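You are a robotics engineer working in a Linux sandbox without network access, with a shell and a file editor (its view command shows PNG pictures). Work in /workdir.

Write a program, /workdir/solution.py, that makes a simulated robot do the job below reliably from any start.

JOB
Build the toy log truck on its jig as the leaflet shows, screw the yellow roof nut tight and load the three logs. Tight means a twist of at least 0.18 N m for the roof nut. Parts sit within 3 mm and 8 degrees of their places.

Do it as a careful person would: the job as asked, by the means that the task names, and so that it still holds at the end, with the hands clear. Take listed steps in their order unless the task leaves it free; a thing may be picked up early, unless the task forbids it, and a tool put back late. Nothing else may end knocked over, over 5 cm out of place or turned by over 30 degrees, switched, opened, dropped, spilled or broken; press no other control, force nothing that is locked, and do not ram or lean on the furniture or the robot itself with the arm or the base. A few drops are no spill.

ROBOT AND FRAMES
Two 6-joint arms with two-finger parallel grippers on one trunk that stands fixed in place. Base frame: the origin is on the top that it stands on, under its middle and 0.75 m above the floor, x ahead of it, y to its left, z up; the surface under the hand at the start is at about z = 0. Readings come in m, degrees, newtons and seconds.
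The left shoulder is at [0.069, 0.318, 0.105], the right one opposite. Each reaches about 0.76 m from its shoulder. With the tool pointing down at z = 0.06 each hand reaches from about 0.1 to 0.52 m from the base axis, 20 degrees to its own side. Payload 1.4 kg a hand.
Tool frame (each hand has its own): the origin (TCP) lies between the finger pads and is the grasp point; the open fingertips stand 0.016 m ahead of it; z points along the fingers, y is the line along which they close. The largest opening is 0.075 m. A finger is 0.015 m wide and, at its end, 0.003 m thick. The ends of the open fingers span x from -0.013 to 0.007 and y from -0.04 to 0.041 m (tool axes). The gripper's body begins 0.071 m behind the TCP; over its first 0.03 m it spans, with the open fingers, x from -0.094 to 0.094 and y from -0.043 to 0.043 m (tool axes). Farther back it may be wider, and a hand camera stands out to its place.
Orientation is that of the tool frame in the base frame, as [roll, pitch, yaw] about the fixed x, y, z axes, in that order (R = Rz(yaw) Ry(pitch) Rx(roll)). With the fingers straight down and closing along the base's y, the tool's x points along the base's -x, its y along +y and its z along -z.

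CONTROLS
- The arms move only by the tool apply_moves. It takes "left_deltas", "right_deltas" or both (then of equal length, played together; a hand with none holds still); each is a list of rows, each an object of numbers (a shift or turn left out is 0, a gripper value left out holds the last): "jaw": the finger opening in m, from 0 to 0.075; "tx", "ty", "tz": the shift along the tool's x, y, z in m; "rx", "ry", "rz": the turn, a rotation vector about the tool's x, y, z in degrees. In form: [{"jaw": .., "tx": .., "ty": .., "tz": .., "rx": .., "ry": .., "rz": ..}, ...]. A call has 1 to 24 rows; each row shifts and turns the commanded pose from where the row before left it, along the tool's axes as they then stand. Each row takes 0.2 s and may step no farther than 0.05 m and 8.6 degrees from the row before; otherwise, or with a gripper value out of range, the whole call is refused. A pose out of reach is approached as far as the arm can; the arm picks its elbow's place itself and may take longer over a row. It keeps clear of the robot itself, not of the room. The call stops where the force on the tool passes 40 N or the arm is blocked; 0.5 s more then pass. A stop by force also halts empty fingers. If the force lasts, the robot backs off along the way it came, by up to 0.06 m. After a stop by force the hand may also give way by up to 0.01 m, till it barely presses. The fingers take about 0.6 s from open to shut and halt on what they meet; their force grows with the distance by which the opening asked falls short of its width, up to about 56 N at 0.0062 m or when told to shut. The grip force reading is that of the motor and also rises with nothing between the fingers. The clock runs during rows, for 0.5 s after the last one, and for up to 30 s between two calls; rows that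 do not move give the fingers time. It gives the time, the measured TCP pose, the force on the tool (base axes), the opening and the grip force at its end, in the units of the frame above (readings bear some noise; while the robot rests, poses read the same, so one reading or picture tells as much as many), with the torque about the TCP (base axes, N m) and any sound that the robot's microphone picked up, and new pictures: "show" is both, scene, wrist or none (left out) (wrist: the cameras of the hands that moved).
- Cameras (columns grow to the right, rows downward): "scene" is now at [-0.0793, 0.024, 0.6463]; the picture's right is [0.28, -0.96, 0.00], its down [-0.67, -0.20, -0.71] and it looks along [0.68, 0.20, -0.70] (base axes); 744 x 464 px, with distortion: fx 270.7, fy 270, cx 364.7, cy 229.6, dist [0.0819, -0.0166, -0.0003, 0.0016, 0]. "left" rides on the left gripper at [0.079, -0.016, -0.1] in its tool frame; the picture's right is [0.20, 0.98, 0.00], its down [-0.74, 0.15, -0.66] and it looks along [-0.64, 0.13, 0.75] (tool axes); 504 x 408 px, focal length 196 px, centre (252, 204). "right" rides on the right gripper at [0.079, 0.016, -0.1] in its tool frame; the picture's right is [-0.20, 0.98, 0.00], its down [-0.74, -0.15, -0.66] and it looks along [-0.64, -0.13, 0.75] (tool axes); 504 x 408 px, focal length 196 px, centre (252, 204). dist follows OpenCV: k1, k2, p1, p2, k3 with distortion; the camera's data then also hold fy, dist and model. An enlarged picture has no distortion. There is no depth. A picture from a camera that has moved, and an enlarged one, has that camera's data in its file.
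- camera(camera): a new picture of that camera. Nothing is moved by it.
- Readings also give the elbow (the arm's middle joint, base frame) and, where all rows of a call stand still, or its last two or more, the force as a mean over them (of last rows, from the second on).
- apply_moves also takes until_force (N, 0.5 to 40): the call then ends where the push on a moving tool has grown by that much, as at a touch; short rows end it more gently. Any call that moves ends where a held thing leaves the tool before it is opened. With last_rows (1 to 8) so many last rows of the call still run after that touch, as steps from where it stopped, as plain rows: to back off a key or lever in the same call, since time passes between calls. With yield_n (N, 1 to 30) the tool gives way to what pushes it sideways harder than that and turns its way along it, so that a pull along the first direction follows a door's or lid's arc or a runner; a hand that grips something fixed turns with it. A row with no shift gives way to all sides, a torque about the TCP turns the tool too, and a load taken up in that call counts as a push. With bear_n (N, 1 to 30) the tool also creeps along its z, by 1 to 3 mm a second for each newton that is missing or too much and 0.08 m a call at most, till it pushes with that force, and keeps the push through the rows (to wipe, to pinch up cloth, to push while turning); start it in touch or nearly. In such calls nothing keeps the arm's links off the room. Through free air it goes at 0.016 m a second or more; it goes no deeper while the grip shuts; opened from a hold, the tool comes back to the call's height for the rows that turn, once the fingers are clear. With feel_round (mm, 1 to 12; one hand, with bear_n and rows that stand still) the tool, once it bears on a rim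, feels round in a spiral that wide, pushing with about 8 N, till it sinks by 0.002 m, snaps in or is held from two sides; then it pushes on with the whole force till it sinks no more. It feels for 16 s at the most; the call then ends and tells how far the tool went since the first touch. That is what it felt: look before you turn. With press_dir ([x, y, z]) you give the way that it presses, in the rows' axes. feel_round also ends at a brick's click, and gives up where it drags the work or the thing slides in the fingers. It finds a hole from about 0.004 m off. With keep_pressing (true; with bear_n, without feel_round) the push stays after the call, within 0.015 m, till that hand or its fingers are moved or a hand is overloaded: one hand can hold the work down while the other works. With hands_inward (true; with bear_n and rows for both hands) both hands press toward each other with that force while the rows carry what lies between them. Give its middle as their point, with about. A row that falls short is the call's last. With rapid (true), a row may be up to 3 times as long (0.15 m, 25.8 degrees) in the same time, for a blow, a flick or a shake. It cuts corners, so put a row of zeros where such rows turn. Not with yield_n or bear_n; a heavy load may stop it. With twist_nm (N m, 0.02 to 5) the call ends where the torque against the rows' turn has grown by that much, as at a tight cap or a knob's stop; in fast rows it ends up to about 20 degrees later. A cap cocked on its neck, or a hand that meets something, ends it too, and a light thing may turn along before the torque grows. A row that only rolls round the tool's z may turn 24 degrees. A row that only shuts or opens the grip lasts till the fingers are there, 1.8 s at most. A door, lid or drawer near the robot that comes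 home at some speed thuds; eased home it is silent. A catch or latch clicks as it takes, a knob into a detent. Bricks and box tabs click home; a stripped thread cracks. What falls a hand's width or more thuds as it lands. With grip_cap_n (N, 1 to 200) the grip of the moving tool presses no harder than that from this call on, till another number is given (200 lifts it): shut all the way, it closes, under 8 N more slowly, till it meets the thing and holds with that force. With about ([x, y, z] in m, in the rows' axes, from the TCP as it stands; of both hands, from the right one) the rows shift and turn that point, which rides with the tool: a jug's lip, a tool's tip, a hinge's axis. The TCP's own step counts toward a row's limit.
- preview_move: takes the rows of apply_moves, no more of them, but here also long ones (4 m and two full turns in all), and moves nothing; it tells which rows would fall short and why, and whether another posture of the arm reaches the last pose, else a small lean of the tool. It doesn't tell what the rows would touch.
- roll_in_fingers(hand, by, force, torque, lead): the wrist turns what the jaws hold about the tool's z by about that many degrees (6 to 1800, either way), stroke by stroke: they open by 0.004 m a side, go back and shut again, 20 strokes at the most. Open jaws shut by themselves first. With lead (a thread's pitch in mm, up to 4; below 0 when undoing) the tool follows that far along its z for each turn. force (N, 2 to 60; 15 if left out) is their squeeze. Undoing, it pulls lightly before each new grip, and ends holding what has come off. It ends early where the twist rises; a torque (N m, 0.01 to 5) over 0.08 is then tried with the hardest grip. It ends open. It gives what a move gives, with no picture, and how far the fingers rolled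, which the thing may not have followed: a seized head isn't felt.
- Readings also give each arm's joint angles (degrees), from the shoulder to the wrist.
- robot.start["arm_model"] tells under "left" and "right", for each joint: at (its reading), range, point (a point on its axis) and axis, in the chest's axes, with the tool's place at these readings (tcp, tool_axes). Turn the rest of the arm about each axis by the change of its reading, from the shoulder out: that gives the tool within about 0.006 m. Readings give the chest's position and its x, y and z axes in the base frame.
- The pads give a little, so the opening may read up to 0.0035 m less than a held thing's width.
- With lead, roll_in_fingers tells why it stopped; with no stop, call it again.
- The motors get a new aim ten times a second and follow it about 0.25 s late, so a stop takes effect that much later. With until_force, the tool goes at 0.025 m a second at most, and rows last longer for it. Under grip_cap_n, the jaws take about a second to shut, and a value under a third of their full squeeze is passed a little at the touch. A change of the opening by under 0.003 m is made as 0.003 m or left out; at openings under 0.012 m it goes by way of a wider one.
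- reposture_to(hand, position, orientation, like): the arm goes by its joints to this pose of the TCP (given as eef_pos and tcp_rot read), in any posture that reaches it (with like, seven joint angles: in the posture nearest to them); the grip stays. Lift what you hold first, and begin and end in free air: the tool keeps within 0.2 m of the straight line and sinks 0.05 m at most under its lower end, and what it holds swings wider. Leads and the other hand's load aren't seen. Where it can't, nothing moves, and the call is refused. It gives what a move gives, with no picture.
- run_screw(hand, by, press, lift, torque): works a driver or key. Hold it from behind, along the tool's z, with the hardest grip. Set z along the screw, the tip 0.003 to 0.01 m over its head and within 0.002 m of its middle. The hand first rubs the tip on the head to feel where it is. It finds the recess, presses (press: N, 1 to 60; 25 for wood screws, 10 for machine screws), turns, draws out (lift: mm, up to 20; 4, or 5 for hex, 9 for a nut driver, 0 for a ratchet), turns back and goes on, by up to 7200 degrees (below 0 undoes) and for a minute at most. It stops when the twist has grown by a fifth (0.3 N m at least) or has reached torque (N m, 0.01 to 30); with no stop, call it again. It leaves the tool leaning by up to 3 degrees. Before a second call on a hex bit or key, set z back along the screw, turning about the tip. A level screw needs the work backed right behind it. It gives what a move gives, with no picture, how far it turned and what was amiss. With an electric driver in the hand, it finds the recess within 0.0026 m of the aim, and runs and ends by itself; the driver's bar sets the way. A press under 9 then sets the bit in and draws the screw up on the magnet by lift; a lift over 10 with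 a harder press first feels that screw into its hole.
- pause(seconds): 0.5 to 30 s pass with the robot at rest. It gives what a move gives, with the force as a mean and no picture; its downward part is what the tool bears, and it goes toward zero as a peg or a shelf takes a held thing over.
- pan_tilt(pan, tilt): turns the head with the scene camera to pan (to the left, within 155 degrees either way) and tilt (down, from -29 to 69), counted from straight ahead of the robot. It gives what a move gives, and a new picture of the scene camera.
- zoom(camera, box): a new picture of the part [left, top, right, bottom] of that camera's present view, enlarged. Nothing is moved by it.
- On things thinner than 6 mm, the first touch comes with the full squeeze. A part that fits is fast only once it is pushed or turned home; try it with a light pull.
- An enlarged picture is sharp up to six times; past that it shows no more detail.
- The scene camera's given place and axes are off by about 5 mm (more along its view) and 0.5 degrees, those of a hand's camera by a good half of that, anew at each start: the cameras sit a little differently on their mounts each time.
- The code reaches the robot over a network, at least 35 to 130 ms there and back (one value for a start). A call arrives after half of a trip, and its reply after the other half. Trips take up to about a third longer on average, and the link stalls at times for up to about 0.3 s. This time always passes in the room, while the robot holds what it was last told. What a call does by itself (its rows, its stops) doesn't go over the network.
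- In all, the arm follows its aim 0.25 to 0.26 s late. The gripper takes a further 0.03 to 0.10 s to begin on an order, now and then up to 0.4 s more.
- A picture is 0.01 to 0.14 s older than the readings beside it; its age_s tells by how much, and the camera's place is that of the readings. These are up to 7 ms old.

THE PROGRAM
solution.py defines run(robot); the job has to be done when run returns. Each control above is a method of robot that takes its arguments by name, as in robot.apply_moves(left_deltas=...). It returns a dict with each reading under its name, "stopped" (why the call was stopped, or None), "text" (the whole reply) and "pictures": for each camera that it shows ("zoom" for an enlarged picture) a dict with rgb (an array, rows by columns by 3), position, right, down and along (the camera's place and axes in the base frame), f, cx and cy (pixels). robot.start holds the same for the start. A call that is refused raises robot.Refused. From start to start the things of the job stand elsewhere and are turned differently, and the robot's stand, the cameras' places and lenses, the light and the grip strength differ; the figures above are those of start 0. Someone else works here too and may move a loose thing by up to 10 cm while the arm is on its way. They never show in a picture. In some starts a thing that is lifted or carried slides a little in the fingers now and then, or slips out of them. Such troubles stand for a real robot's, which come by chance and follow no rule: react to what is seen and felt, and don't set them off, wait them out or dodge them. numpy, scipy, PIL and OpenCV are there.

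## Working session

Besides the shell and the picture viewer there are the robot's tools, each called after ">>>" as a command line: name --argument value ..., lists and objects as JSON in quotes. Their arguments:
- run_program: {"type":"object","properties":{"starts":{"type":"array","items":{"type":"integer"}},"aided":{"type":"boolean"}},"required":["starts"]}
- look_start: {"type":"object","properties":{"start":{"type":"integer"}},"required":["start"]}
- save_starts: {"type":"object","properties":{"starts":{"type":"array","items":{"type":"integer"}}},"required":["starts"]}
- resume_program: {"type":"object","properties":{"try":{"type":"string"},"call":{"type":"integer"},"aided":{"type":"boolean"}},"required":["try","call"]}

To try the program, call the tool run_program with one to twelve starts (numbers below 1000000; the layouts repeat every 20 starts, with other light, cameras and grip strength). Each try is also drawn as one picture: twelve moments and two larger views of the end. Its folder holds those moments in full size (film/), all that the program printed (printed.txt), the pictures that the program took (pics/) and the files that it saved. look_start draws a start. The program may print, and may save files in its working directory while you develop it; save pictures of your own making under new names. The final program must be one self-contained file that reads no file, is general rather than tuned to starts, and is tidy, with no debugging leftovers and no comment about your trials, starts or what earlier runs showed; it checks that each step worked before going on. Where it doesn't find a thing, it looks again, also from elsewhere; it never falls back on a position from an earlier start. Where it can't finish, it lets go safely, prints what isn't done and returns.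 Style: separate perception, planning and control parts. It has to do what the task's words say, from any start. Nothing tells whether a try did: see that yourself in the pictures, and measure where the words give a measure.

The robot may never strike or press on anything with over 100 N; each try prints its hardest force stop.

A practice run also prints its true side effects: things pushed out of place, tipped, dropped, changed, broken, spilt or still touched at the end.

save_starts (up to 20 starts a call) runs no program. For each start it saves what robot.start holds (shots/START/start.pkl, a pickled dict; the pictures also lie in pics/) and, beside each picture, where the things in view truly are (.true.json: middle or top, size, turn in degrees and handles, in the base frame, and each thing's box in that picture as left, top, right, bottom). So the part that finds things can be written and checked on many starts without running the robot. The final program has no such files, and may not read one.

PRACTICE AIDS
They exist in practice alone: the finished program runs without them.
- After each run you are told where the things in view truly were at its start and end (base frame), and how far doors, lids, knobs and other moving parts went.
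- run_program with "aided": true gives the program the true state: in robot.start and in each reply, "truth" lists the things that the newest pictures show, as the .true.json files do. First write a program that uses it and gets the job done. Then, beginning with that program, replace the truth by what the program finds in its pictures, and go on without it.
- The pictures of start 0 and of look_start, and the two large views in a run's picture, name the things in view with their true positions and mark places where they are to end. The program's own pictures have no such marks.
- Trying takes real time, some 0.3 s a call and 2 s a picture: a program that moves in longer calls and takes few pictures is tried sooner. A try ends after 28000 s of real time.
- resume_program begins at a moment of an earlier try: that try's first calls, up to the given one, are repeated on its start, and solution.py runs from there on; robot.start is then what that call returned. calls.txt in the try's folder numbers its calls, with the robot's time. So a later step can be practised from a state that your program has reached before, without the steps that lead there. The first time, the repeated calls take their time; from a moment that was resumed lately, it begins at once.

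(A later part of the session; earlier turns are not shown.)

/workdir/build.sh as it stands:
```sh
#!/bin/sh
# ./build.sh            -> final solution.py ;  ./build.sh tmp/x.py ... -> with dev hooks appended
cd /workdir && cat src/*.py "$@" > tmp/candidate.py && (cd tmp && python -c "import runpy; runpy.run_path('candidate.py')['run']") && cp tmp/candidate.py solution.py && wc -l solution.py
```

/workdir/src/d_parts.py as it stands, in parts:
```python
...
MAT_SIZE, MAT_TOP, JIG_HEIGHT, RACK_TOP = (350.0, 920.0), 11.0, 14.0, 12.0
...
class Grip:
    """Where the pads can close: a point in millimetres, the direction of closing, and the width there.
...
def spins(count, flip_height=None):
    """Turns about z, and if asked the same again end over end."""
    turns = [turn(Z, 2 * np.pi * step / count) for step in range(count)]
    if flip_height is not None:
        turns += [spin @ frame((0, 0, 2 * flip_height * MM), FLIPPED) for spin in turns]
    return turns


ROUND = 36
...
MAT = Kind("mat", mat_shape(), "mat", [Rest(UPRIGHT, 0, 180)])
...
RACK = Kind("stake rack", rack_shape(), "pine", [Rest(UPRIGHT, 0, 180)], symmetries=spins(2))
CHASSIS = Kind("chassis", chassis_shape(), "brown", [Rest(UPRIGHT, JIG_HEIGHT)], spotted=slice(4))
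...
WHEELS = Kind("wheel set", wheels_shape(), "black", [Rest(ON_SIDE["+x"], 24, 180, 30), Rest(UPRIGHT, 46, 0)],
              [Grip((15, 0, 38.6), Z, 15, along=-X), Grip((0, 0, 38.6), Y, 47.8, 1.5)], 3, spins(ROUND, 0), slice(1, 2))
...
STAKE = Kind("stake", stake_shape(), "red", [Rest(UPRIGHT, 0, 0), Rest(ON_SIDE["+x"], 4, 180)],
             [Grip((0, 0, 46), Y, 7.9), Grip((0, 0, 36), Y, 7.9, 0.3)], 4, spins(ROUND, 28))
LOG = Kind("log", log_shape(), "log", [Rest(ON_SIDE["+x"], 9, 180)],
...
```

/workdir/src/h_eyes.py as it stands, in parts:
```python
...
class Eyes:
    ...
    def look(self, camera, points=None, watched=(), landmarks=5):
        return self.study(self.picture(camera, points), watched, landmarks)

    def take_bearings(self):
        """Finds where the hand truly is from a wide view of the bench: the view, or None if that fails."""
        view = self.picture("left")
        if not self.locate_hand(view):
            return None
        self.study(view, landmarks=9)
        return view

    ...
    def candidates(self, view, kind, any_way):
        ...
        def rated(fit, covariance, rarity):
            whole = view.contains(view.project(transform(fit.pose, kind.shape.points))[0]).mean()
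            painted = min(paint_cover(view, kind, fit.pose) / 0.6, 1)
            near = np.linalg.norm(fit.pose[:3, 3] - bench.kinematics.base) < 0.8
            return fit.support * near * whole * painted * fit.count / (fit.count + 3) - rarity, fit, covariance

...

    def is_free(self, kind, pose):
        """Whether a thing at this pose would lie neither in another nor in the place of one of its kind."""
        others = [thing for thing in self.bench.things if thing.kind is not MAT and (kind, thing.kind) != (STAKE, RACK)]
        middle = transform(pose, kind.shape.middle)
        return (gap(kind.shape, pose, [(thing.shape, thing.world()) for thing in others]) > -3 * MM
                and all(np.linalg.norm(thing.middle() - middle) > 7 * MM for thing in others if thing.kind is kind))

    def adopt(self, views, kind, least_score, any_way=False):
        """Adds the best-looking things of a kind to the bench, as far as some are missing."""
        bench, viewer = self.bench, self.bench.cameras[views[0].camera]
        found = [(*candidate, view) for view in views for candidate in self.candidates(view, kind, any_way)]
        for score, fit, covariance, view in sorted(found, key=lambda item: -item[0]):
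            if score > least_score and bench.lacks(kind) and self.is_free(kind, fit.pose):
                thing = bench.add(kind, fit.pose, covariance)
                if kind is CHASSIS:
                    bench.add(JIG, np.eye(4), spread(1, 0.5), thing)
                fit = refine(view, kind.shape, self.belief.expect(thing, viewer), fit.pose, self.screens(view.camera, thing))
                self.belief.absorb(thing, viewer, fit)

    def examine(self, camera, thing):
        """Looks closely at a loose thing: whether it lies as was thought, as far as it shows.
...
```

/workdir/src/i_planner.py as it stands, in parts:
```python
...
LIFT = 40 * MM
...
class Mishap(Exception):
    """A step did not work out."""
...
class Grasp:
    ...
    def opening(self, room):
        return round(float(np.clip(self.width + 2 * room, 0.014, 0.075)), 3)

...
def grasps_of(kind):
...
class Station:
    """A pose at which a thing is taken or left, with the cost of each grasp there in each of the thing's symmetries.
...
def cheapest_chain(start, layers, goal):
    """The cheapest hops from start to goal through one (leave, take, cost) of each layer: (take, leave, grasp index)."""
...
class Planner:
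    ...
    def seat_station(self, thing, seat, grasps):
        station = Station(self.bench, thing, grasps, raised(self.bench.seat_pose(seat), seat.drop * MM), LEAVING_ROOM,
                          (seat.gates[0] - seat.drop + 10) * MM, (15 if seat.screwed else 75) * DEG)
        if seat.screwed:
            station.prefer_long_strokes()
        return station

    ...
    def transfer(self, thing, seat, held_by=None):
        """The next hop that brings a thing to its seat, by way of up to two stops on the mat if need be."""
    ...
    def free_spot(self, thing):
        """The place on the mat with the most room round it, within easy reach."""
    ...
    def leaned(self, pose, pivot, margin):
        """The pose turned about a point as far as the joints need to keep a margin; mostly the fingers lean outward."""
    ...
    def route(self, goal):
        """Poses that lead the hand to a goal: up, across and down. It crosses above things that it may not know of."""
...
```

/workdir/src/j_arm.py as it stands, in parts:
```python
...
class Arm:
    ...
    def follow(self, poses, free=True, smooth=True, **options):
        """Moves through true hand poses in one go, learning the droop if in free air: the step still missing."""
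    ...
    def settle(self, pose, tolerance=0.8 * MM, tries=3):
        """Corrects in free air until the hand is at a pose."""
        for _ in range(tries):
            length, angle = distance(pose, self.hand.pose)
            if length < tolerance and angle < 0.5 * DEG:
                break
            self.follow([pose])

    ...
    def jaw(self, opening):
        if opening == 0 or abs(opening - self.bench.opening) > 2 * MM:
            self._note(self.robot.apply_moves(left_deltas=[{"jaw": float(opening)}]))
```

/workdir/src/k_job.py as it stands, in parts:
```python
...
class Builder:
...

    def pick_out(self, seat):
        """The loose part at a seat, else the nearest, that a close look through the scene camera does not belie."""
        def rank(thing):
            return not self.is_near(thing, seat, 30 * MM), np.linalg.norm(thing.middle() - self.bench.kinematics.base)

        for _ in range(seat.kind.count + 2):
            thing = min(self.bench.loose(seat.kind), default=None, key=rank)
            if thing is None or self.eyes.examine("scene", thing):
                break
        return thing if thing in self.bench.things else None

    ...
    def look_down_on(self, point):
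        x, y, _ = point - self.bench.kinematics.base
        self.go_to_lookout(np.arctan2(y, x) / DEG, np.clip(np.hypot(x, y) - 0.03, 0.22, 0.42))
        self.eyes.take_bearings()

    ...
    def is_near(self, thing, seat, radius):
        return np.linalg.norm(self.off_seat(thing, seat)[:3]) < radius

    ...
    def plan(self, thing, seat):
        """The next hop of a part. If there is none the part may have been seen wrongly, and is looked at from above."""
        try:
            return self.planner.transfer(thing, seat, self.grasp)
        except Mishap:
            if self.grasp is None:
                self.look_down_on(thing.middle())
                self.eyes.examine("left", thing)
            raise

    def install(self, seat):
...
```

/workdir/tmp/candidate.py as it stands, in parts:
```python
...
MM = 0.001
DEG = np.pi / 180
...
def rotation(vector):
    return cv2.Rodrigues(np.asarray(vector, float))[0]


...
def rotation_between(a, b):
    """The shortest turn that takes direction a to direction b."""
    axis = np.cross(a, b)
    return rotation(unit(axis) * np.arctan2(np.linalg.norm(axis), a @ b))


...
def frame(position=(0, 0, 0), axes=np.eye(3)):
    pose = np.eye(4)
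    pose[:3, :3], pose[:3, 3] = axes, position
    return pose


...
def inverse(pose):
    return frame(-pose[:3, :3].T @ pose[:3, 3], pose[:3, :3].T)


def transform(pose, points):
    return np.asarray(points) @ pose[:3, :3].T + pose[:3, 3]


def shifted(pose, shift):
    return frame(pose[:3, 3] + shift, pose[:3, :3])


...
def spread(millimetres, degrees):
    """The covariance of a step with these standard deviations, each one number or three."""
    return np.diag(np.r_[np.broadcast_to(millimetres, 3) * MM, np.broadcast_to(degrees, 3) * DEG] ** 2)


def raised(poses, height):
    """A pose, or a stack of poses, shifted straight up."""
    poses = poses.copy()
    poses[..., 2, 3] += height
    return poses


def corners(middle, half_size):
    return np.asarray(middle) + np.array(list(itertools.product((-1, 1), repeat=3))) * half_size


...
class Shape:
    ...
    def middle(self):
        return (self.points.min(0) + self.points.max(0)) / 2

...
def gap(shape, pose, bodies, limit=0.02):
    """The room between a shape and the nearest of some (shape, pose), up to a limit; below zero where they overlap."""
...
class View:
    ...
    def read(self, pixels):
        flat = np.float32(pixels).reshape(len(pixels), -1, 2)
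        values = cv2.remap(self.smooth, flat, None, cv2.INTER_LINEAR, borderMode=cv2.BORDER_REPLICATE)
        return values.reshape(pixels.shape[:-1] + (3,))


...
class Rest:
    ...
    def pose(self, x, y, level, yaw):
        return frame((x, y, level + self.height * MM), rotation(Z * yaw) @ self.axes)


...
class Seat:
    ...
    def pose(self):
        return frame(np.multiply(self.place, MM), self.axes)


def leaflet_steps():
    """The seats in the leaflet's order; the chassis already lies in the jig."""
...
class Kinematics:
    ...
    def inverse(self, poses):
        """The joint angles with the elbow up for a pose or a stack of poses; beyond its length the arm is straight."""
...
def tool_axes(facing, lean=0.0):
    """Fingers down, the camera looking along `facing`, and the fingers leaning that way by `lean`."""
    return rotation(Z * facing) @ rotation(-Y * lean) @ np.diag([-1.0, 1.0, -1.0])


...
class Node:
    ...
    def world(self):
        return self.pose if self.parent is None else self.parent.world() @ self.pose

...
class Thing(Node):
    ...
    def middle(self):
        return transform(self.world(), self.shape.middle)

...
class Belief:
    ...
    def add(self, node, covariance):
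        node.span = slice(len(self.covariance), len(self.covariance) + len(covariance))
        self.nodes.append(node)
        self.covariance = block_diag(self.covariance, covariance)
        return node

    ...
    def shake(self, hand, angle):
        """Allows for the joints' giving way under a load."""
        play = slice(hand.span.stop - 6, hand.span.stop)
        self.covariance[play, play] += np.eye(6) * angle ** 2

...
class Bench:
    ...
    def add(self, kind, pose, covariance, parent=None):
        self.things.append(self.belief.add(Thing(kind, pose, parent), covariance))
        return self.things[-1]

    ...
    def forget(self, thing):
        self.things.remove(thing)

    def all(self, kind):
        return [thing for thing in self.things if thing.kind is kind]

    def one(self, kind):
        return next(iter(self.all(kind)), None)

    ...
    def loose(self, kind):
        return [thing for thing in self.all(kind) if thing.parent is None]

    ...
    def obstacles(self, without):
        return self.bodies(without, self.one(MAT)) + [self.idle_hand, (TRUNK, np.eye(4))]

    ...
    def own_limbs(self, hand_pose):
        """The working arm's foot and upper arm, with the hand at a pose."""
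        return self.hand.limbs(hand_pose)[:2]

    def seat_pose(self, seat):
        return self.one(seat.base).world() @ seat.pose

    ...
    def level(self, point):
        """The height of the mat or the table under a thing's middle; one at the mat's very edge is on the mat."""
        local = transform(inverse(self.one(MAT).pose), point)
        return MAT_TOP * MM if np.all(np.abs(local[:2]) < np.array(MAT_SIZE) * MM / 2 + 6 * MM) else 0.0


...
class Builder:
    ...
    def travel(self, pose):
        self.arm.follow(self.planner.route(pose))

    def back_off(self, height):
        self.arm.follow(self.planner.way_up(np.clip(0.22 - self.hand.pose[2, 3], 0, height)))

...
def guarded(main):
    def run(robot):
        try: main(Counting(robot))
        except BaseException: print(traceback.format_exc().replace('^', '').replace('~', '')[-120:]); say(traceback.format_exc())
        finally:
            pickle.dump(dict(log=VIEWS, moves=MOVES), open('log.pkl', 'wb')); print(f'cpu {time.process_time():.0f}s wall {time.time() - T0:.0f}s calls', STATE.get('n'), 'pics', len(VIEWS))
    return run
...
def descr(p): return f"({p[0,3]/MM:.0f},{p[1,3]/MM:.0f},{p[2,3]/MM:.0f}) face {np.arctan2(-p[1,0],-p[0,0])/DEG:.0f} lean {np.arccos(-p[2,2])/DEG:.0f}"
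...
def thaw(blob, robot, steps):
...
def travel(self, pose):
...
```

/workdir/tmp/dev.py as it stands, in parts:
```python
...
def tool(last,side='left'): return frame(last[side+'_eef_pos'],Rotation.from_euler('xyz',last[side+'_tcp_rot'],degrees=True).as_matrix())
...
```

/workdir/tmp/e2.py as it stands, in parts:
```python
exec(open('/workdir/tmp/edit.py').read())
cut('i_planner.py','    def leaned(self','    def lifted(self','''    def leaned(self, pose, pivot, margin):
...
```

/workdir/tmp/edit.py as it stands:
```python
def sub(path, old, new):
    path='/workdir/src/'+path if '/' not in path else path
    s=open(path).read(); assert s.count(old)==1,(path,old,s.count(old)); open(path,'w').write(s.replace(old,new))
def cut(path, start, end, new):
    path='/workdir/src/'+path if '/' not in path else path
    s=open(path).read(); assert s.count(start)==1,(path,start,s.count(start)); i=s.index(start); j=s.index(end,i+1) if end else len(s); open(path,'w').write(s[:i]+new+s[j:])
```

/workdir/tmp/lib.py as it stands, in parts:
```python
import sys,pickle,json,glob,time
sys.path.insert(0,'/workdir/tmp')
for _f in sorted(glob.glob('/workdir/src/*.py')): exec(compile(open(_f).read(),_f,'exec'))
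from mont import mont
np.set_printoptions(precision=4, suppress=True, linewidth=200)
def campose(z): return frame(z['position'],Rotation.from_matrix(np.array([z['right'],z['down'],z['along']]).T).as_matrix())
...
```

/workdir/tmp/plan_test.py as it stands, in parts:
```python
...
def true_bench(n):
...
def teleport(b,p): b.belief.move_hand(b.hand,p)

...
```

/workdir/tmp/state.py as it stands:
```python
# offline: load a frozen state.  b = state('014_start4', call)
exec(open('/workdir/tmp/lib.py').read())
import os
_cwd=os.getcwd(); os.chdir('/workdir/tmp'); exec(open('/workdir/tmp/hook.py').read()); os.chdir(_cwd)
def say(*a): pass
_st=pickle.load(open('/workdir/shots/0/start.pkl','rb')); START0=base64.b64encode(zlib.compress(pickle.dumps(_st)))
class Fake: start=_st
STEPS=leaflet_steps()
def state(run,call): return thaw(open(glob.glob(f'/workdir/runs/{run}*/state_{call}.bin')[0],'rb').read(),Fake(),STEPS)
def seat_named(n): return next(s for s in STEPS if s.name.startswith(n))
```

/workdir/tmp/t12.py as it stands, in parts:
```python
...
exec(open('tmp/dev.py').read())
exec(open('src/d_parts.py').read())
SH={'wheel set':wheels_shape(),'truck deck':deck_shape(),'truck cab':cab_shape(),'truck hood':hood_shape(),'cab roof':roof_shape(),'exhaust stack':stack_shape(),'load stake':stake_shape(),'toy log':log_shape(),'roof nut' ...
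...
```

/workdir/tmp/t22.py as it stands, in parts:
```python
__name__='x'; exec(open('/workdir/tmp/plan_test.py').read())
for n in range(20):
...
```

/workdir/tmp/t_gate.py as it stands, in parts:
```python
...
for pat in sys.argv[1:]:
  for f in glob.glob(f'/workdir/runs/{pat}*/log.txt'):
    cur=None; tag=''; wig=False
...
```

View /workdir/tmp/m.png

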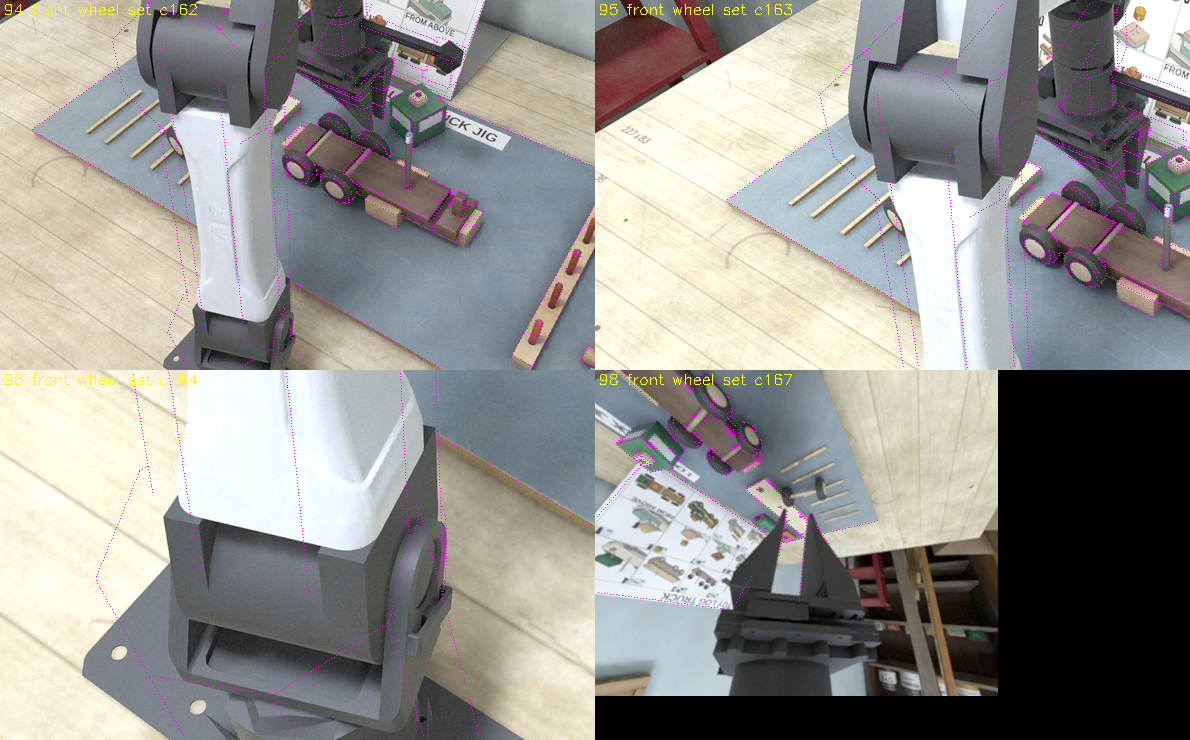

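```bash
cd /workdir; cat > tmp/e3.py <<'EOF'
exec(open('/workdir/tmp/state.py').read())
import sys
for run,call in (('033_start41',832),('033_start43',906)):
    b=state(run,call); pl=b.planner; seat=next(s for s in STEPS if s not in b.seated); print('=====',run,call,seat.name)
    g=grasps_of(seat.kind)
    for t in b.bench.loose(seat.kind):
        if abs(t.world()[2,2])>0.5: continue
        print(t.middle(),t.world()[:3,2])
        goal=pl.seat_station(t,seat,g); print('goal finite',np.isfinite(goal.costs).sum(), np.isfinite(goal.least).sum(), len(g))
        st=Station(b.bench,t,g,t.world()); print('start finite', np.isfinite(st.least).sum())
        def ang(i): return np.arccos(g[i].tool[2,2])/DEG
        print('start angles',np.unique([round(ang(i)) for i in np.flatnonzero(np.isfinite(st.least))]))
        print('goal angles',np.unique([round(ang(i)) for i in np.flatnonzero(np.isfinite(goal.least))]))
        h=cheapest_chain(st,[],goal); print(h)
        print('start angles',np.unique([round(ang(i)) for i in np.flatnonzero(np.isfinite(st.least))]))
        print('goal angles',np.unique([round(ang(i)) for i in np.flatnonzero(np.isfinite(goal.least))]))
        stops=pl.stops(t,g); print(len(stops),pl.free_spot(t))
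        for l,tk,c in stops: print('  stop',l.pose[:3,2].round(2),np.unique([round(ang(i)) for i in np.flatnonzero(np.isfinite(l.least))]))
        t0=time.time()
        try: r=pl.transfer(t,seat); print('  plan',descr(t.world()@r.grasp.tool),'->',descr(r.hand),r.direct)
        except Mishap as m: print('  ',m)
        print('  ',round(time.time()-t0,1),'s')
EOF
python tmp/e3.py
```

```text
===== 033_start41 832 stake 1
[0.23 0.12 0.02] [ 0.67 -0.74  0.01]
goal finite 9264 554 720
start finite 22
start angles [ 80  90 100]
goal angles [  0  10  20  30  40  50  60 110 120 130 140 150 160 170 180]
None
start angles [ 80  90 100]
goal angles [  0  10  20  30  40  50  60 110 120 130 140 150 160 170 180]
6 [0.42 0.56 0.01]
  stop [1. 0. 0.] [90]
  stop [0.87 0.5  0.  ] [90]
  stop [0.5  0.87 0.  ] [90]
  stop [0. 1. 0.] [90]
  stop [-0.5   0.87  0.  ] [90]
  stop [-0.87  0.5   0.  ] [90]
cNone    no way is found to bring the stake 1 from where it is to its place
   0.4 s
===== 033_start43 906 stake 1
[0.25 0.12 0.01] [-0.73  0.68  0.  ]
goal finite 9244 556 720
start finite 8
start angles [90]
goal angles [  0  10  20  30  40  50  60 110 120 130 140 150 160 170 180]
None
start angles [90]
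goal angles [  0  10  20  30  40  50  60 110 120 130 140 150 160 170 180]
6 [0.43 0.56 0.01]
  stop [1. 0. 0.] [90]
  stop [0.87 0.5  0.  ] [90]
  stop [0.5  0.87 0.  ] [90]
  stop [0. 1. 0.] [90]
  stop [-0.5   0.87  0.  ] [90]
  stop [-0.87  0.5   0.  ] [90]
cNone    no way is found to bring the stake 1 from where it is to its place
   0.3 s
```

```bash
cd /workdir; for f in runs/*/log.txt; do awk -v f=$f '/=====/{seat=$0; sub(/.*===== /,"",seat); sub(/ cpu.*/,"",seat)} /taken/{tk=$0} /MISHAP/ && /left the tool|slipped|slid in|no longer between/ && !/forced/ {print f, seat, substr($0,1,110)}' $f; done | sed 's#runs/##; s#/log.txt##' | cut -c1-170 | tail -40; cat src/b_shapes.py | sed -n 1,184p | grep -n "def \|class "
```

```text
018_start1 roof nut [1199.2 c1133] MISHAP in follow the arm was stopped (stopped in row 2 (left hand): the held thing left the too
018_start1 roof nut [1249.0 c1184] MISHAP in follow the arm was stopped (stopped in row 2 (left hand): the held thing left the too
019_start1 stake 2 [ 794.0 c741] MISHAP in check_hold the stake slid in the fingers
019_start1 stake 2 [ 798.8 c746] MISHAP in check_hold the stake slid in the fingers
019_start1 stake 3 [ 879.1 c826] MISHAP in check_hold the stake slid in the fingers
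019_start1 stake 3 [1038.6 c1000] MISHAP in check_hold the stake slid in the fingers
021_start0 exhaust stack [ 727.4 c631] MISHAP in check_hold the exhaust stack slid in the fingers
021_start0 exhaust stack [ 731.8 c636] MISHAP in check_hold the exhaust stack slid in the fingers
021_start3 deck [ 396.7 c367] MISHAP in check_hold the deck slid in the fingers
021_start7 roof [ 371.1 c389] MISHAP in check_hold the roof slid in the fingers
021_start8 rear wheel set [  99.9 c56] MISHAP in check_hold the wheel set slid in the fingers
021_start9 rear wheel set [ 126.7 c105] MISHAP in check_hold the wheel set slid in the fingers
021_start9 rear wheel set [ 143.4 c134] MISHAP in check_hold the wheel set slid in the fingers
021_start9 rear wheel set [ 173.1 c163] MISHAP in check_hold the wheel set slid in the fingers
027_start10 hood [ 355.3 c333] MISHAP in check_hold the hood slid in the fingers
027_start2 exhaust stack [ 708.1 c591] MISHAP in check_hold the exhaust stack slid in the fingers
027_start2 exhaust stack [ 776.0 c661] MISHAP in check_hold the exhaust stack slid in the fingers
027_start3 deck [ 189.8 c171] MISHAP in follow the arm was stopped (stopped in row 3 (left hand): the held thing left the tool
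027_start3 deck [ 190.7 c172] MISHAP in follow the arm was stopped (stopped in row 1 (left hand): the held thing left the tool
027_start3 exhaust stack [ 729.4 c611] MISHAP in check_hold the exhaust stack slid in the fingers
027_start5 deck [ 188.5 c172] MISHAP in check_hold the deck slid in the fingers
027_start5 roof nut [ 388.1 c391] MISHAP in follow the arm was stopped (stopped in row 3 (left hand): the held thing left the tool
027_start5 log 2 [1112.2 c1059] MISHAP in check_hold the log slid in the fingers
027_start5 log 2 [1115.8 c1064] MISHAP in check_hold the log slid in the fingers
027_start9 hood [ 299.7 c270] MISHAP in check_hold the hood slid in the fingers
027_start9 hood [ 393.8 c335] MISHAP in check_hold the hood slid in the fingers
027_start9 hood [ 433.3 c373] MISHAP in check_hold the hood slid in the fingers
027_start9 hood [ 540.7 c454] MISHAP in check_hold the hood slid in the fingers
031_start12 deck [ 205.2 c163] MISHAP in follow the arm was stopped (stopped in row 6 (left hand): the held thing left the tool
031_start15 roof [ 522.8 c527] MISHAP in check_hold the roof slid in the fingers
031_start15 roof [ 533.3 c543] MISHAP in check_hold the roof slid in the fingers
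031_start17 exhaust stack [ 779.0 c681] MISHAP in check_hold the exhaust stack slid in the fingers
031_start18 roof [ 387.8 c393] MISHAP in check_hold the roof slid in the fingers
031_start18 roof [ 396.1 c404] MISHAP in check_hold the roof slid in the fingers
031_start9 roof [ 372.6 c354] MISHAP in check_hold the roof slid in the fingers
031_start9 roof [ 377.7 c360] MISHAP in check_hold the roof slid in the fingers
032_start29 log 3 [1025.0 c949] MISHAP in check_hold the log slid in the fingers
033_start40 hood [ 372.2 c317] MISHAP in check_hold the hood slid in the fingers
033_start43 hood [ 359.1 c331] MISHAP in follow the arm was stopped (stopped in row 3 (left hand): the held thing left the tool
033_start47 hood [ 346.8 c300] MISHAP in follow the arm was stopped (stopped in row 4 (left hand): the held thing left the tool
31:class Solid:
36:    def __post_init__(self):
41:class Shape:
44:    def __init__(self, roughness=0.2):
52:    def _add_edges(self, points, pairs, normals, rounded, paint):
59:    def solid(self, points, paint, crease=25, edges=True):
75:    def marking(self, points, normal, paint):
82:    def keep_edges(self, keep):
86:    def include(self, other, pose):
98:    def middle(self):
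102:    def radius(self):
106:    def probes(self):
116:    def hides(self, points, eye):
122:        def pass_near(body):
137:    def clearance(self, points, limit):
146:def gap(shape, pose, bodies, limit=0.02):
157:def rectangle(x, y, z):
161:def square(half, z, x=0.0):
165:def circle(radius, z, x=0.0, y=0.0, corners=32):
170:def block(x, y, z, bevel=0.0):
178:def turned(profile, x=0.0, y=0.0, corners=32):
183:def quarter_turn(points, quarters):
```

```bash
cd /workdir; sed -n 100,156p src/b_shapes.py; cat tmp/plan_test.py; cat tmp/resume.py
```

```text
    @cached_property
    def radius(self):
        return np.linalg.norm(self.points - self.middle, axis=1).max()

    @cached_property
    def probes(self):
        """Points some 3 mm apart on all edges and one inside each solid, for testing contact with other shapes."""
        start, end = self.points[self.pairs[:, 0]], self.points[self.pairs[:, 1]]
        counts = np.ceil(np.linalg.norm(end - start, axis=1) / (3 * MM)).astype(int) + 1
        points = np.vstack([np.linspace(a, b, count) for a, b, count in zip(start, end, counts)])
        outermost = np.argsort(-np.linalg.norm(points - self.middle, axis=1))
        cells = np.round(points[outermost] / (2.5 * MM))
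        kept = outermost[np.unique(cells, axis=0, return_index=True)[1]]
        return np.vstack([points[kept], *(solid.middle for solid in self.solids)])

    def hides(self, points, eye):
        """Which points this shape hides from the eye, all in the shape's frame."""
        hidden = np.zeros(len(points), bool)
        rays = eye - points
        lengths = np.sum(rays ** 2, 1)

        def pass_near(body):
            along = np.clip(np.sum((body.middle - points) * rays, 1) / lengths, 0, 1)
            return np.linalg.norm(points + along[:, None] * rays - body.middle, axis=1) < body.radius

        for solid in self.solids if pass_near(self).any() else ():
            near = np.flatnonzero(pass_near(solid) & ~hidden)
            if len(near):
                height = points[near] @ solid.planes[:, :3].T + solid.planes[:, 3] + 0.25 * MM
                rate = rays[near] @ solid.planes[:, :3].T
                crossing = -height / np.where(np.abs(rate) < 1e-12, 1e-12, rate)
                enter = np.where(rate < -1e-12, crossing, 0).max(1).clip(0)
                leave = np.where(rate >= -1e-12, crossing, 1).min(1).clip(max=1)
                hidden[near] = enter < leave
        return hidden

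    def clearance(self, points, limit):
        """A lower bound of the points' least distance from the shape, up to a limit; below zero inside it."""
        for solid in self.solids:
            near = points[np.sum((points - solid.middle) ** 2, 1) < (solid.radius + max(limit, 0)) ** 2]
            if len(near):
                limit = min(limit, (near @ solid.planes[:, :3].T + solid.planes[:, 3]).max(1).min())
        return limit


def gap(shape, pose, bodies, limit=0.02):
    """The room between a shape and the nearest of some (shape, pose), up to a limit; below zero where they overlap."""
    middle = transform(pose, shape.middle)
    for other, other_pose in bodies:
        if np.linalg.norm(transform(other_pose, other.middle) - middle) < shape.radius + other.radius + limit:
            change = inverse(other_pose) @ pose
            limit = other.clearance(transform(change, shape.probes), limit)
            limit = shape.clearance(transform(inverse(change), other.probes), limit)
    return limit


exec(open('/workdir/tmp/lib.py').read())
np.set_printoptions(precision=0)
NAMES={'wheel set':WHEELS,'truck deck':DECK,'truck cab':CAB,'truck hood':HOOD,'cab roof':ROOF,'exhaust stack':STACK,'load stake':STAKE,'toy log':LOG,'roof nut':NUT}
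def true_bench(n):
    b=Bench(pickle.load(open(f'/workdir/shots/{n}/start.pkl','rb'))); c=spread(1,1)
    b.add(MAT,P(.352,.331,0,0),c); b.add(LEAFLET,P(.55,.586,0,0),c); ch=b.add(CHASSIS,P(.342,.332,.025,-90),c); b.add(JIG,np.eye(4),c,ch); b.add(RACK,P(.347,.08,.011,0),c)
    T=json.load(open(f'/workdir/shots/{n}/pics/000_scene.true.json'))['things']
    for t in T:
        k=NAMES.get(t['name']); x,y,z=t['centre']
        if k is None: continue
        if k is WHEELS: ax=ON_SIDE['+x']
        elif k is LOG: ax=rotation(Z*np.pi/2)@ON_SIDE['+x']
        else: ax=rotation(Z*t['yaw']*DEG)@rotation(Y*t['tilt']*DEG)
        b.add(k,frame(np.array([x,y,z])-ax@k.shape.middle,ax),c)
    return b
def descr(b,p):
    q=b.kinematics.inverse(p); return f"face{np.arctan2(-p[1,0],-p[0,0])/DEG:5.0f} lean{np.arccos(-p[2,2])/DEG*np.sign(-p[2,0]+1e-9):4.0f} z{p[2,3]/MM:4.0f} m{b.kinematics.margin(q)/DEG:3.0f}"
def teleport(b,p): b.belief.move_hand(b.hand,p)

def simulate(n,verbose=False):
    b=true_bench(n); pl=Planner(b); teleport(b,frame([.3,.3,.2],tool_axes(0,.3))); out=[]
    for seat in leaflet_steps():
        loose=b.loose(seat.kind)
        if not loose:
            out.append(f'[no {seat.name}]'); b.add(seat.kind,seat.pose if seat.base is CHASSIS else inverse(b.one(CHASSIS).world())@b.seat_pose(seat),spread(1,1),b.one(CHASSIS)); continue
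        t=min(loose,key=lambda t:np.linalg.norm(t.middle()-b.kinematics.base))
        for hop in range(4):
            t0=time.time()
            try:
                tr=pl.transfer(t,seat); t1=time.time()
                tool=t.world()@tr.grasp.tool; b.opening=tr.grasp.opening(TAKING_ROOM)
                up=pl.leaned(raised(tool,LIFT),raised(tool,LIFT)[:3,3],2*DEG)
                pl.route(up); teleport(b,up)
                if t.kind in (WHEELS,LOG): b.chocks.append((t.shape,t.world()))
                t.pose,t.parent=inverse(tr.grasp.tool),b.hand; b.opening=tr.grasp.width
                over=raised(tr.hand,(seat.gates[0]+10-seat.drop)*MM if tr.direct else LIFT); over=pl.leaned(over,over[:3,3],2*DEG)
                pl.route(over); teleport(b,tr.hand); t.pose,t.parent=t.world(),None; teleport(b,over)
            except Mishap as m: out.append(f'{seat.name}: {m} {time.time()-t0:.0f}s'); break
            if verbose or not tr.direct or t1-t0>15: out.append(f"{seat.name} {'direct' if tr.direct else 'STOP'+str((t.middle()[:2]/MM).round())} {descr(b,tool)} {t1-t0:.0f}s")
            if seat.screwed and tr.direct: out.append(f'stroke {np.degrees(pl.stroke(tr.hand,t.middle()))} lean {np.degrees(np.arccos(-tr.hand[2,2])):.0f}')
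            if tr.direct: break
            r=max(t.kind.rests,key=lambda r:r.axes[2]@t.pose[2,:3]); t.pose=frame(np.r_[t.pose[:2,3],(MAT_TOP+r.height)*MM],rotation_between(t.pose[:3,:3]@r.axes[2],Z)@t.pose[:3,:3])
        t.pose,t.parent=inverse(b.one(CHASSIS).world())@b.seat_pose(seat),b.one(CHASSIS)
    print(n,' | '.join(out).replace('  ',' '),flush=True)
if __name__=='__main__':
    for n in sys.argv[1:]: simulate(int(n))
# resume.py RUN CALL [extra.py...] -> builds solution.py that goes on from that state
import sys,glob,base64,pickle,zlib,subprocess,numpy as np
f=glob.glob(f'/workdir/runs/{sys.argv[1]}*/state_{sys.argv[2]}.bin')[0]
st=pickle.load(open('/workdir/shots/0/start.pkl','rb'))
for p in st['pictures'].values(): p['rgb']=np.zeros(p['rgb'].shape,'u1')
open('/workdir/tmp/resumed.py','w').write(f"""
START0 = {base64.b64encode(zlib.compress(pickle.dumps(st)))!r}
BLOB = {base64.b64encode(open(f,'rb').read())!r}
def main(robot):
    STATE['n'] = {sys.argv[2]}; steps = leaflet_steps(); b = thaw(base64.b64decode(BLOB), robot, steps); b.get_to_know_the_bench = lambda: None; b.build(steps)
run = guarded(main)
""")
subprocess.run(['/workdir/build.sh','tmp/hook.py','tmp/resumed.py',*sys.argv[3:]])
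```

```bash
cd /workdir; ls runs/032_start20/state_*.bin | sed 's/.*_//; s/.bin//' | sort -n | tr '\n' ' '; cat > tmp/x_tip.py <<'EOF'

def main(robot):
    steps = leaflet_steps(); b = thaw(base64.b64decode(BLOB), robot, steps); STATE['n'] = 0
    spot = np.array([0.27, 0.17, 0.011]); az = np.arctan2(spot[1] - 0.3, spot[0] - 0.06)
    b.arm.jaw(0.02)
    for lean, side in ((0, 0), (15, 0), (30, 0), (42, 0), (-10, 0), (-20, 70), (-35, 70)):
        axes = tool_axes(az + side * DEG, lean * DEG)
        low = min((axes @ np.array(p) * MM)[2] for p in ((8, 0, 16), (-7, 0, 16)))
        pose = frame(spot - Z * low, axes)
        try:
            b.travel(raised(pose, 0.02)); b.eyes.take_bearings(); b.arm.settle(raised(pose, 0.006)); out = []
            for h in (2, 0, -2, -4, -6, -8):
                b.arm.follow([raised(pose, h * MM)], free=False)
                b.belief.shake(b.hand, 0.12 * DEG); b.eyes.look('left'); b.eyes.look('scene', corners(spot, 0.07)); b.eyes.look('left')
                out.append(round((b.hand.pose[2, 3] - pose[2, 3]) / MM, 1))
            print(lean, 'tcp z', round(-low / MM, 1), np.array(out), 'lean is', round(np.arccos(-b.hand.pose[2, 2]) / DEG, 1), b.arm.reply['left_force'])
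            b.back_off(0.03)
        except Mishap as m: print(lean, m)
run = guarded(main)
EOF
```

```text
31 82 123 175 244 296 364 408 572 610 646 683 722 764 813 874 
```

```bash
cd /workdir; python tmp/resume.py 032_start20 296 tmp/x_tip.py
```

```text
2615 solution.py
```

>>> resume_program --try "032_start20" --call 296

```text
start 20: the program ran to its end; ended at 385 s after 161 calls; force stops 1, the hardest at 40 N; side effects: truck hood is still touched; picture: runs/034_start20/film.png
truly, at the start (base frame, m): wheel set middle [0.262, 0.529, 0.035], turned -90.0 degrees; wheel set middle [0.262, 0.614, 0.035], turned -90.0 degrees; wheel set middle [0.262, 0.699, 0.035], turned -90.0 degrees; truck deck middle [0.377, 0.631, 0.019], turned -90.0 degrees; truck cab middle [0.482, 0.623, 0.043], turned 61.0 degrees; truck hood middle [0.449, 0.395, 0.025], turned 136.0 degrees; cab roof middle [0.472, 0.732, 0.019], turned -90.0 degrees; exhaust stack middle [0.44, 0.154, 0.033], turned -134.0 degrees; load stake middle [0.247, 0.08, 0.039], turned -90.0 degrees; load stake middle [0.297, 0.08, 0.039], turned -90.0 degrees; load stake middle [0.347, 0.08, 0.039], turned -90.0 degrees; load stake middle [0.397, 0.08, 0.039], turned -90.0 degrees; toy log middle [0.267, -0.032, 0.02], turned -148.0 degrees; toy log middle [0.337, -0.032, 0.02], turned -148.0 degrees; toy log middle [0.407, -0.032, 0.02], turned -147.0 degrees; roof nut middle [0.234, 0.382, 0.022], turned -67.0 degrees
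truly, at the end (base frame, m): wheel set middle [0.342, 0.424, 0.036], turned -90.0 degrees; wheel set middle [0.342, 0.364, 0.036], turned -90.0 degrees; wheel set middle [0.343, 0.239, 0.036], turned 91.0 degrees; truck deck middle [0.342, 0.33, 0.051], turned -90.0 degrees; truck cab middle [0.482, 0.623, 0.043], turned 62.0 degrees; truck hood middle [0.342, 0.232, 0.073], turned -89.0 degrees; cab roof middle [0.472, 0.732, 0.019], turned -90.0 degrees; exhaust stack middle [0.44, 0.154, 0.033], turned -134.0 degrees; load stake middle [0.247, 0.08, 0.039], turned -90.0 degrees; load stake middle [0.297, 0.08, 0.039], turned -90.0 degrees; load stake middle [0.347, 0.08, 0.039], turned -90.0 degrees; load stake middle [0.397, 0.08, 0.039], turned -90.0 degrees; toy log middle [0.267, -0.032, 0.02], turned 179.0 degrees; toy log middle [0.337, -0.032, 0.02], turned 179.0 degrees; toy log middle [0.407, -0.032, 0.02], turned 175.0 degrees; roof nut middle [0.234, 0.382, 0.022], turned -67.0 degrees
0 tcp z 16.0 [1.8 1.8 1.8 1.8 1.7 1.8] lean is 0.1 [0.1, -0.4, 8.8]
15 tcp z 17.5 [1.6 1.6 1.6 1.6 1.6 1.6] lean is 15.2 [1.4, 1.0, 11.1]
30 tcp z 17.9 [2.6 1.1 1.  1.  1.  1. ] lean is 30.4 [0.1, 1.1, 9.6]
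42 tcp z 17.2 [1.8 0.8 0.5 0.5 0.5 0.5] lean is 44.0 [-2.7, 0.5, 5.5]
-10 tcp z 17.0 [2.6 1.8 1.8 1.8 1.8 1.8] lean is 9.6 [1.2, 0.6, 7.3]
c160 -20 the arm was stopped (stopped in row 2 (left hand): the force on the tool passed its limit at 40 N (the readings are from after the stop); the commanded pose is now the measured one)
c161 -35 the arm did not get where it was sent
cpu 18s wall 565s calls 161 pics 102
```

```bash
cd /workdir; cat > tmp/e4.py <<'EOF'
exec(open('/workdir/tmp/edit.py').read())
sub('d_parts.py','''             [Grip((0, 0, 46), Y, 7.9), Grip((0, 0, 36), Y, 7.9, 0.3)], 4, spins(ROUND, 28))''',
'''             [Grip((0, 0, 46), Y, 7.9), Grip((0, 0, 36), Y, 7.9, 0.3),
              *(Grip((-aside, 0, 46), Y, 7.9, 1.5, rotation(Y * slant * DEG) @ X) for slant, aside in ((30, 3.6), (40, 4.3)))],
             4, spins(ROUND, 28))''')
cut('h_eyes.py','    def is_free(self','    def adopt(self','''    def is_free(self, kind, pose):
        """Whether a thing at this pose would lie neither in the robot or another thing, nor in the place of its like."""
        bench, middle = self.bench, transform(pose, kind.shape.middle)
        others = [thing for thing in bench.things if thing.kind is not MAT and (kind, thing.kind) != (STAKE, RACK)]
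        bodies = [(thing.shape, thing.world()) for thing in others] + bench.own_limbs(bench.hand.pose) + [bench.idle_hand]
        return (gap(kind.shape, pose, bodies) > -3 * MM
                and all(np.linalg.norm(thing.middle() - middle) > 7 * MM for thing in others if thing.kind is kind))

''')
sub('h_eyes.py','''            near = np.linalg.norm(fit.pose[:3, 3] - bench.kinematics.base) < 0.8
''','''            near = 0.1 < np.linalg.norm((fit.pose[:3, 3] - bench.kinematics.base)[:2]) < 0.8
''')
EOF
python tmp/e4.py; python tmp/e3.py | grep -v "  stop"
cat > tmp/mc.py <<'EOF'
exec(open('/workdir/tmp/plan_test.py').read().replace("if __name__=='__main__':","if 0:"))
import collections
def hops(b,pl,t,seat):
    out=[]
    for hop in range(4):
        tr=pl.transfer(t,seat)
        tool=t.world()@tr.grasp.tool; b.opening=tr.grasp.opening(tr.room)
        up=pl.leaned(raised(tool,LIFT),raised(tool,LIFT)[:3,3],2*DEG)
        pl.route(up); teleport(b,up)
        t.pose,t.parent=inverse(tr.grasp.tool),b.hand; b.opening=tr.grasp.width
        over=raised(tr.hand,(seat.gates[0]+10-seat.drop)*MM if tr.direct else LIFT); over=pl.leaned(over,over[:3,3],2*DEG)
        pl.route(over); teleport(b,tr.hand); t.pose,t.parent=t.world(),None; teleport(b,over)
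        if tr.direct: return hop+1
        r=max(t.kind.rests,key=lambda r:r.axes[2]@t.pose[2,:3]); t.pose=frame(np.r_[t.pose[:2,3],(MAT_TOP+r.height)*MM],rotation_between(t.pose[:3,:3]@r.axes[2],Z)@t.pose[:3,:3])
    raise Mishap('endless')
def mc(n,kinds,K,rng):
    b=true_bench(n); pl=Planner(b)
    for seat in leaflet_steps():
        loose=b.loose(seat.kind)
        if not loose: b.add(seat.kind,inverse(b.one(CHASSIS).world())@b.seat_pose(seat),spread(1,1),b.one(CHASSIS)); continue
        t=min(loose,key=lambda t:np.linalg.norm(t.middle()-b.kinematics.base)); home=t.middle()
        for _ in range(K if any(k in seat.name for k in kinds) else 0):
            ri=rng.integers(len(t.kind.rests)); r=t.kind.rests[ri]
            if t.kind is STAKE: ri=1; r=t.kind.rests[1]
            if t.kind is WHEELS: ri=0; r=t.kind.rests[0]
            t.parent=None
            for _ in range(200):
                p=home+(b.seat_pose(seat)[:3,3]-home)*rng.uniform(0,0.6)+rng.normal(0,0.03,3)
                t.pose=r.pose(0,0,b.level(p),rng.uniform(0,6.28)); t.pose=shifted(t.pose,(p-t.middle())*(1,1,0))
                if gap(t.shape,t.pose,b.obstacles(t))>0: break
            teleport(b,frame([.3,.3,.2],tool_axes(0,.3))); where=t.middle(); room=gap(t.shape,t.pose,b.obstacles(t),0.05); ax=t.pose[:3,2]; t0=time.time()
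            try: res=hops(b,pl,t,seat)
            except Mishap as m: res='fail'; print('  ',n,seat.name,ri,(where/MM).round(),'room',round(room/MM),'axis',round(np.arctan2(ax[1],ax[0])/DEG),str(m)[-32:],flush=True)
            TALLY[t.kind.name,int(ri)][res]+=1; SLOW[t.kind.name]=max(SLOW[t.kind.name],round(time.time()-t0))
        t.pose,t.parent=inverse(b.one(CHASSIS).world())@b.seat_pose(seat),b.one(CHASSIS)
TALLY=collections.defaultdict(collections.Counter); SLOW=collections.Counter()
for n in sys.argv[3:]: mc(int(n),sys.argv[1].split(','),int(sys.argv[2]),np.random.default_rng(int(n)))
for k in sorted(TALLY): print(k,dict(TALLY[k]))
print(dict(SLOW))
EOF
(timeout 550 python tmp/mc.py stake 4 1 2 > tmp/mc1.txt 2>&1 &  timeout 550 python tmp/mc.py wheel,log 4 3 4 > tmp/mc2.txt 2>&1; wait); cat tmp/mc1.txt tmp/mc2.txt
```

```text
===== 033_start41 832 stake 1
[0.23 0.12 0.02] [ 0.67 -0.74  0.01]
goal finite 9508 574 740
start finite 24
start angles [ 80  90 100 120 130]
goal angles [  0  10  20  30  40  50  60 110 120 130 140 150 160 170 180]
[(<__main__.Station object at 0x7fdacfcf0910>, <__main__.Station object at 0x7fdacfe82270>, np.int64(734))]
start angles [ 80  90 100 120 130]
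goal angles [  0  10  20  30  40  50  60 110 120 130 140 150 160 170 180]
6 [0.42 0.56 0.01]
  plan (216,138,29) face -48 lean 41 -> (357,361,99) face 118 lean 50 True
   0.3 s
===== 033_start43 906 stake 1
[0.25 0.12 0.01] [-0.73  0.68  0.  ]
goal finite 9489 576 740
start finite 10
start angles [ 90 120 130]
goal angles [  0  10  20  30  40  50  60 110 120 130 140 150 160 170 180]
[(<__main__.Station object at 0x7fdacfedcb90>, <__main__.Station object at 0x7fdacfedcf50>, np.int64(734))]
start angles [ 90 120 130]
goal angles [  0  10  20  30  40  50  60 110 120 130 140 150 160 170 180]
6 [0.43 0.56 0.01]
  plan (234,139,29) face -43 lean 40 -> (360,359,100) face 118 lean 50 True
   0.3 s
   1 stake 2 1 [335. 236.  15.] room 4 axis 135 ke cannot be gripped where it is
   1 stake 3 1 [345. 296.  15.] room 2 axis -145 ke cannot be gripped where it is
   1 stake 4 1 [381. 157.  15.] room 13 axis 106 ke cannot be gripped where it is
   2 stake 2 1 [319. 106.  15.] room 8 axis 7 ke cannot be gripped where it is
   2 stake 3 1 [357. 258.  15.] room 0 axis -178 ke cannot be gripped where it is
   2 stake 3 1 [331. 339.  15.] room 4 axis 15 ke cannot be gripped where it is
   2 stake 3 1 [384. 275.  15.] room 1 axis 4 ke cannot be gripped where it is
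   2 stake 3 1 [362. 291.  15.] room 1 axis 115 ke cannot be gripped where it is
   2 stake 4 1 [334. 285.  15.] room 6 axis -103 ke cannot be gripped where it is
('stake', 1) {1: 17, 2: 6, 'fail': 9}
{'stake': 4}
('log', 0) {1: 24}
('wheel set', 0) {1: 24}
{'wheel set': 4, 'log': 10}
```

```bash
cd /workdir; (timeout 570 python tmp/mc.py hood,cab,deck 5 1 2 5 > tmp/mc1.txt 2>&1 &  timeout 570 python tmp/mc.py roof,stack 5 3 4 6 > tmp/mc2.txt 2>&1; wait); cat tmp/mc1.txt tmp/mc2.txt
```

```text
('cab', 0) {1: 8}
('cab', 1) {2: 7}
('deck', 0) {1: 15}
('hood', 0) {1: 3}
('hood', 1) {2: 2, 1: 1}
('hood', 3) {2: 4, 3: 1}
('hood', 4) {2: 3, 3: 1}
{'deck': 3, 'hood': 7, 'cab': 14}
   3 exhaust stack 2 [436. 234.  33.] room 38 axis -179 endless
   4 exhaust stack 2 [424. -76.  33.] room 0 axis 92 endless
('exhaust stack', 0) {1: 5}
('exhaust stack', 1) {1: 4, 2: 1}
('exhaust stack', 2) {'fail': 2, 3: 2, 2: 1}
('roof', 0) {1: 15}
('roof nut', 0) {1: 8, 2: 1}
('roof nut', 1) {3: 1, 2: 5}
{'roof': 2, 'roof nut': 6, 'exhaust stack': 19}
```

```bash
cd /workdir; cat > tmp/e5.py <<'EOF'
exec(open('/workdir/tmp/edit.py').read())
cut('k_job.py','    def pick_out(self','        for _ in range(seat.kind.count + 2)','''    def pick_out(self, seat):
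        """The loose part at a seat, else the nearest of those that failed least, unless a close look belies it."""
        def rank(thing):
            failures = sum(np.linalg.norm(pose[:3, 3] - thing.middle()) < 45 * MM for pose in self.bench.shunned)
            return not self.is_near(thing, seat, 30 * MM), failures, np.linalg.norm(thing.middle() - self.bench.kinematics.base)

''')
sub('k_job.py','''                self.look_down_on(thing.middle())
                self.eyes.examine("left", thing)
            raise
''','''                self.striving, thing.missed = thing.world(), True
                self.look_down_on(thing.middle())
                if self.eyes.examine("left", thing) and thing.missed:
                    self.bench.forget(thing)
            raise
''')
EOF
python tmp/e5.py; for r in 40 41 43 47; do echo == $r; grep "FORCED\|MISHAP" runs/033_start$r/log.txt | grep -v "forced\|no way is" | cut -c1-120 | sed 's/MISHAP in //' ; done
```

```text
== 40
[ 158.6 c122] FORCED DROP wheel set [255. 704.  73.]
[ 249.6 c195] FORCED DROP deck [369. 635.  57.]
[ 344.2 c290] FORCED DROP hood [445. 405. 141.]
[ 372.2 c317] check_hold the hood slid in the fingers
[ 412.4 c362] FORCED DROP cab [474. 630.  81.]
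[ 508.9 c460] FORCED DROP roof [464. 740.  79.]
[ 590.4 c540] FORCED DROP roof nut [238. 385. 166.]
[ 602.0 c553] take the roof nut lies otherwise than it seemed
[ 615.4 c564] take the roof nut lies otherwise than it seemed
[ 938.8 c767] FORCED DROP exhaust stack [435. 162.  69.]
[1077.6 c903] FORCED DROP stake [372. 138. 125.]
== 41
[ 118.0 c99] FORCED DROP wheel set [260. 612.  80.]
[ 235.0 c210] FORCED DROP deck [366. 656.  53.]
[ 325.1 c307] FORCED DROP hood [483. 437.  67.]
[ 374.1 c357] take the cab lies otherwise than it seemed
[ 397.4 c380] FORCED DROP cab [423. 290.  79.]
[ 490.6 c478] FORCED DROP roof [489. 543. 187.]
[ 548.9 c549] FORCED DROP roof nut [265. 183.  61.]
[ 852.5 c750] FORCED DROP exhaust stack [457. 127.  75.]
[ 909.9 c812] FORCED DROP stake [258.  87. 184.]
== 43
[  73.0 c46] FORCED DROP wheel set [271. 520. 116.]
[ 253.9 c215] FORCED DROP deck [380. 625.  60.]
[ 335.9 c308] FORCED DROP hood [479. 374. 135.]
[ 359.1 c331] follow the arm was stopped (stopped in row 3 (left hand): the held thing left the tool; the comm
[ 419.7 c402] FORCED DROP cab [423. 451.  77.]
[ 500.6 c496] FORCED DROP roof [475. 728.  57.]
[ 568.1 c566] FORCED DROP roof nut [162.  65.  56.]
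[ 581.6 c579] take the roof nut lies otherwise than it seemed
[ 926.6 c818] FORCED DROP exhaust stack [457. 203. 120.]
[ 990.6 c886] FORCED DROP stake [278. 101. 186.]
== 47
[  76.6 c47] FORCED DROP wheel set [262. 531.  73.]
[ 241.0 c190] FORCED DROP deck [376. 633. 156.]
[ 346.8 c300] follow the arm was stopped (stopped in row 4 (left hand): the held thing left the tool; the comm
[ 448.3 c401] FORCED DROP cab [450. 318.  77.]
[ 538.8 c491] FORCED DROP roof [491. 751.  49.]
[ 607.0 c561] FORCED DROP roof nut [190. 159. 135.]
[ 621.3 c574] take the roof nut lies otherwise than it seemed
[ 626.5 c578] travel the hand has no free way
[ 979.5 c818] FORCED DROP exhaust stack [448. -21.  70.]
[1162.9 c991] FORCED DROP stake [348.  83. 102.]
[1358.8 c1199] FORCED DROP log [350. -22. 176.]
```

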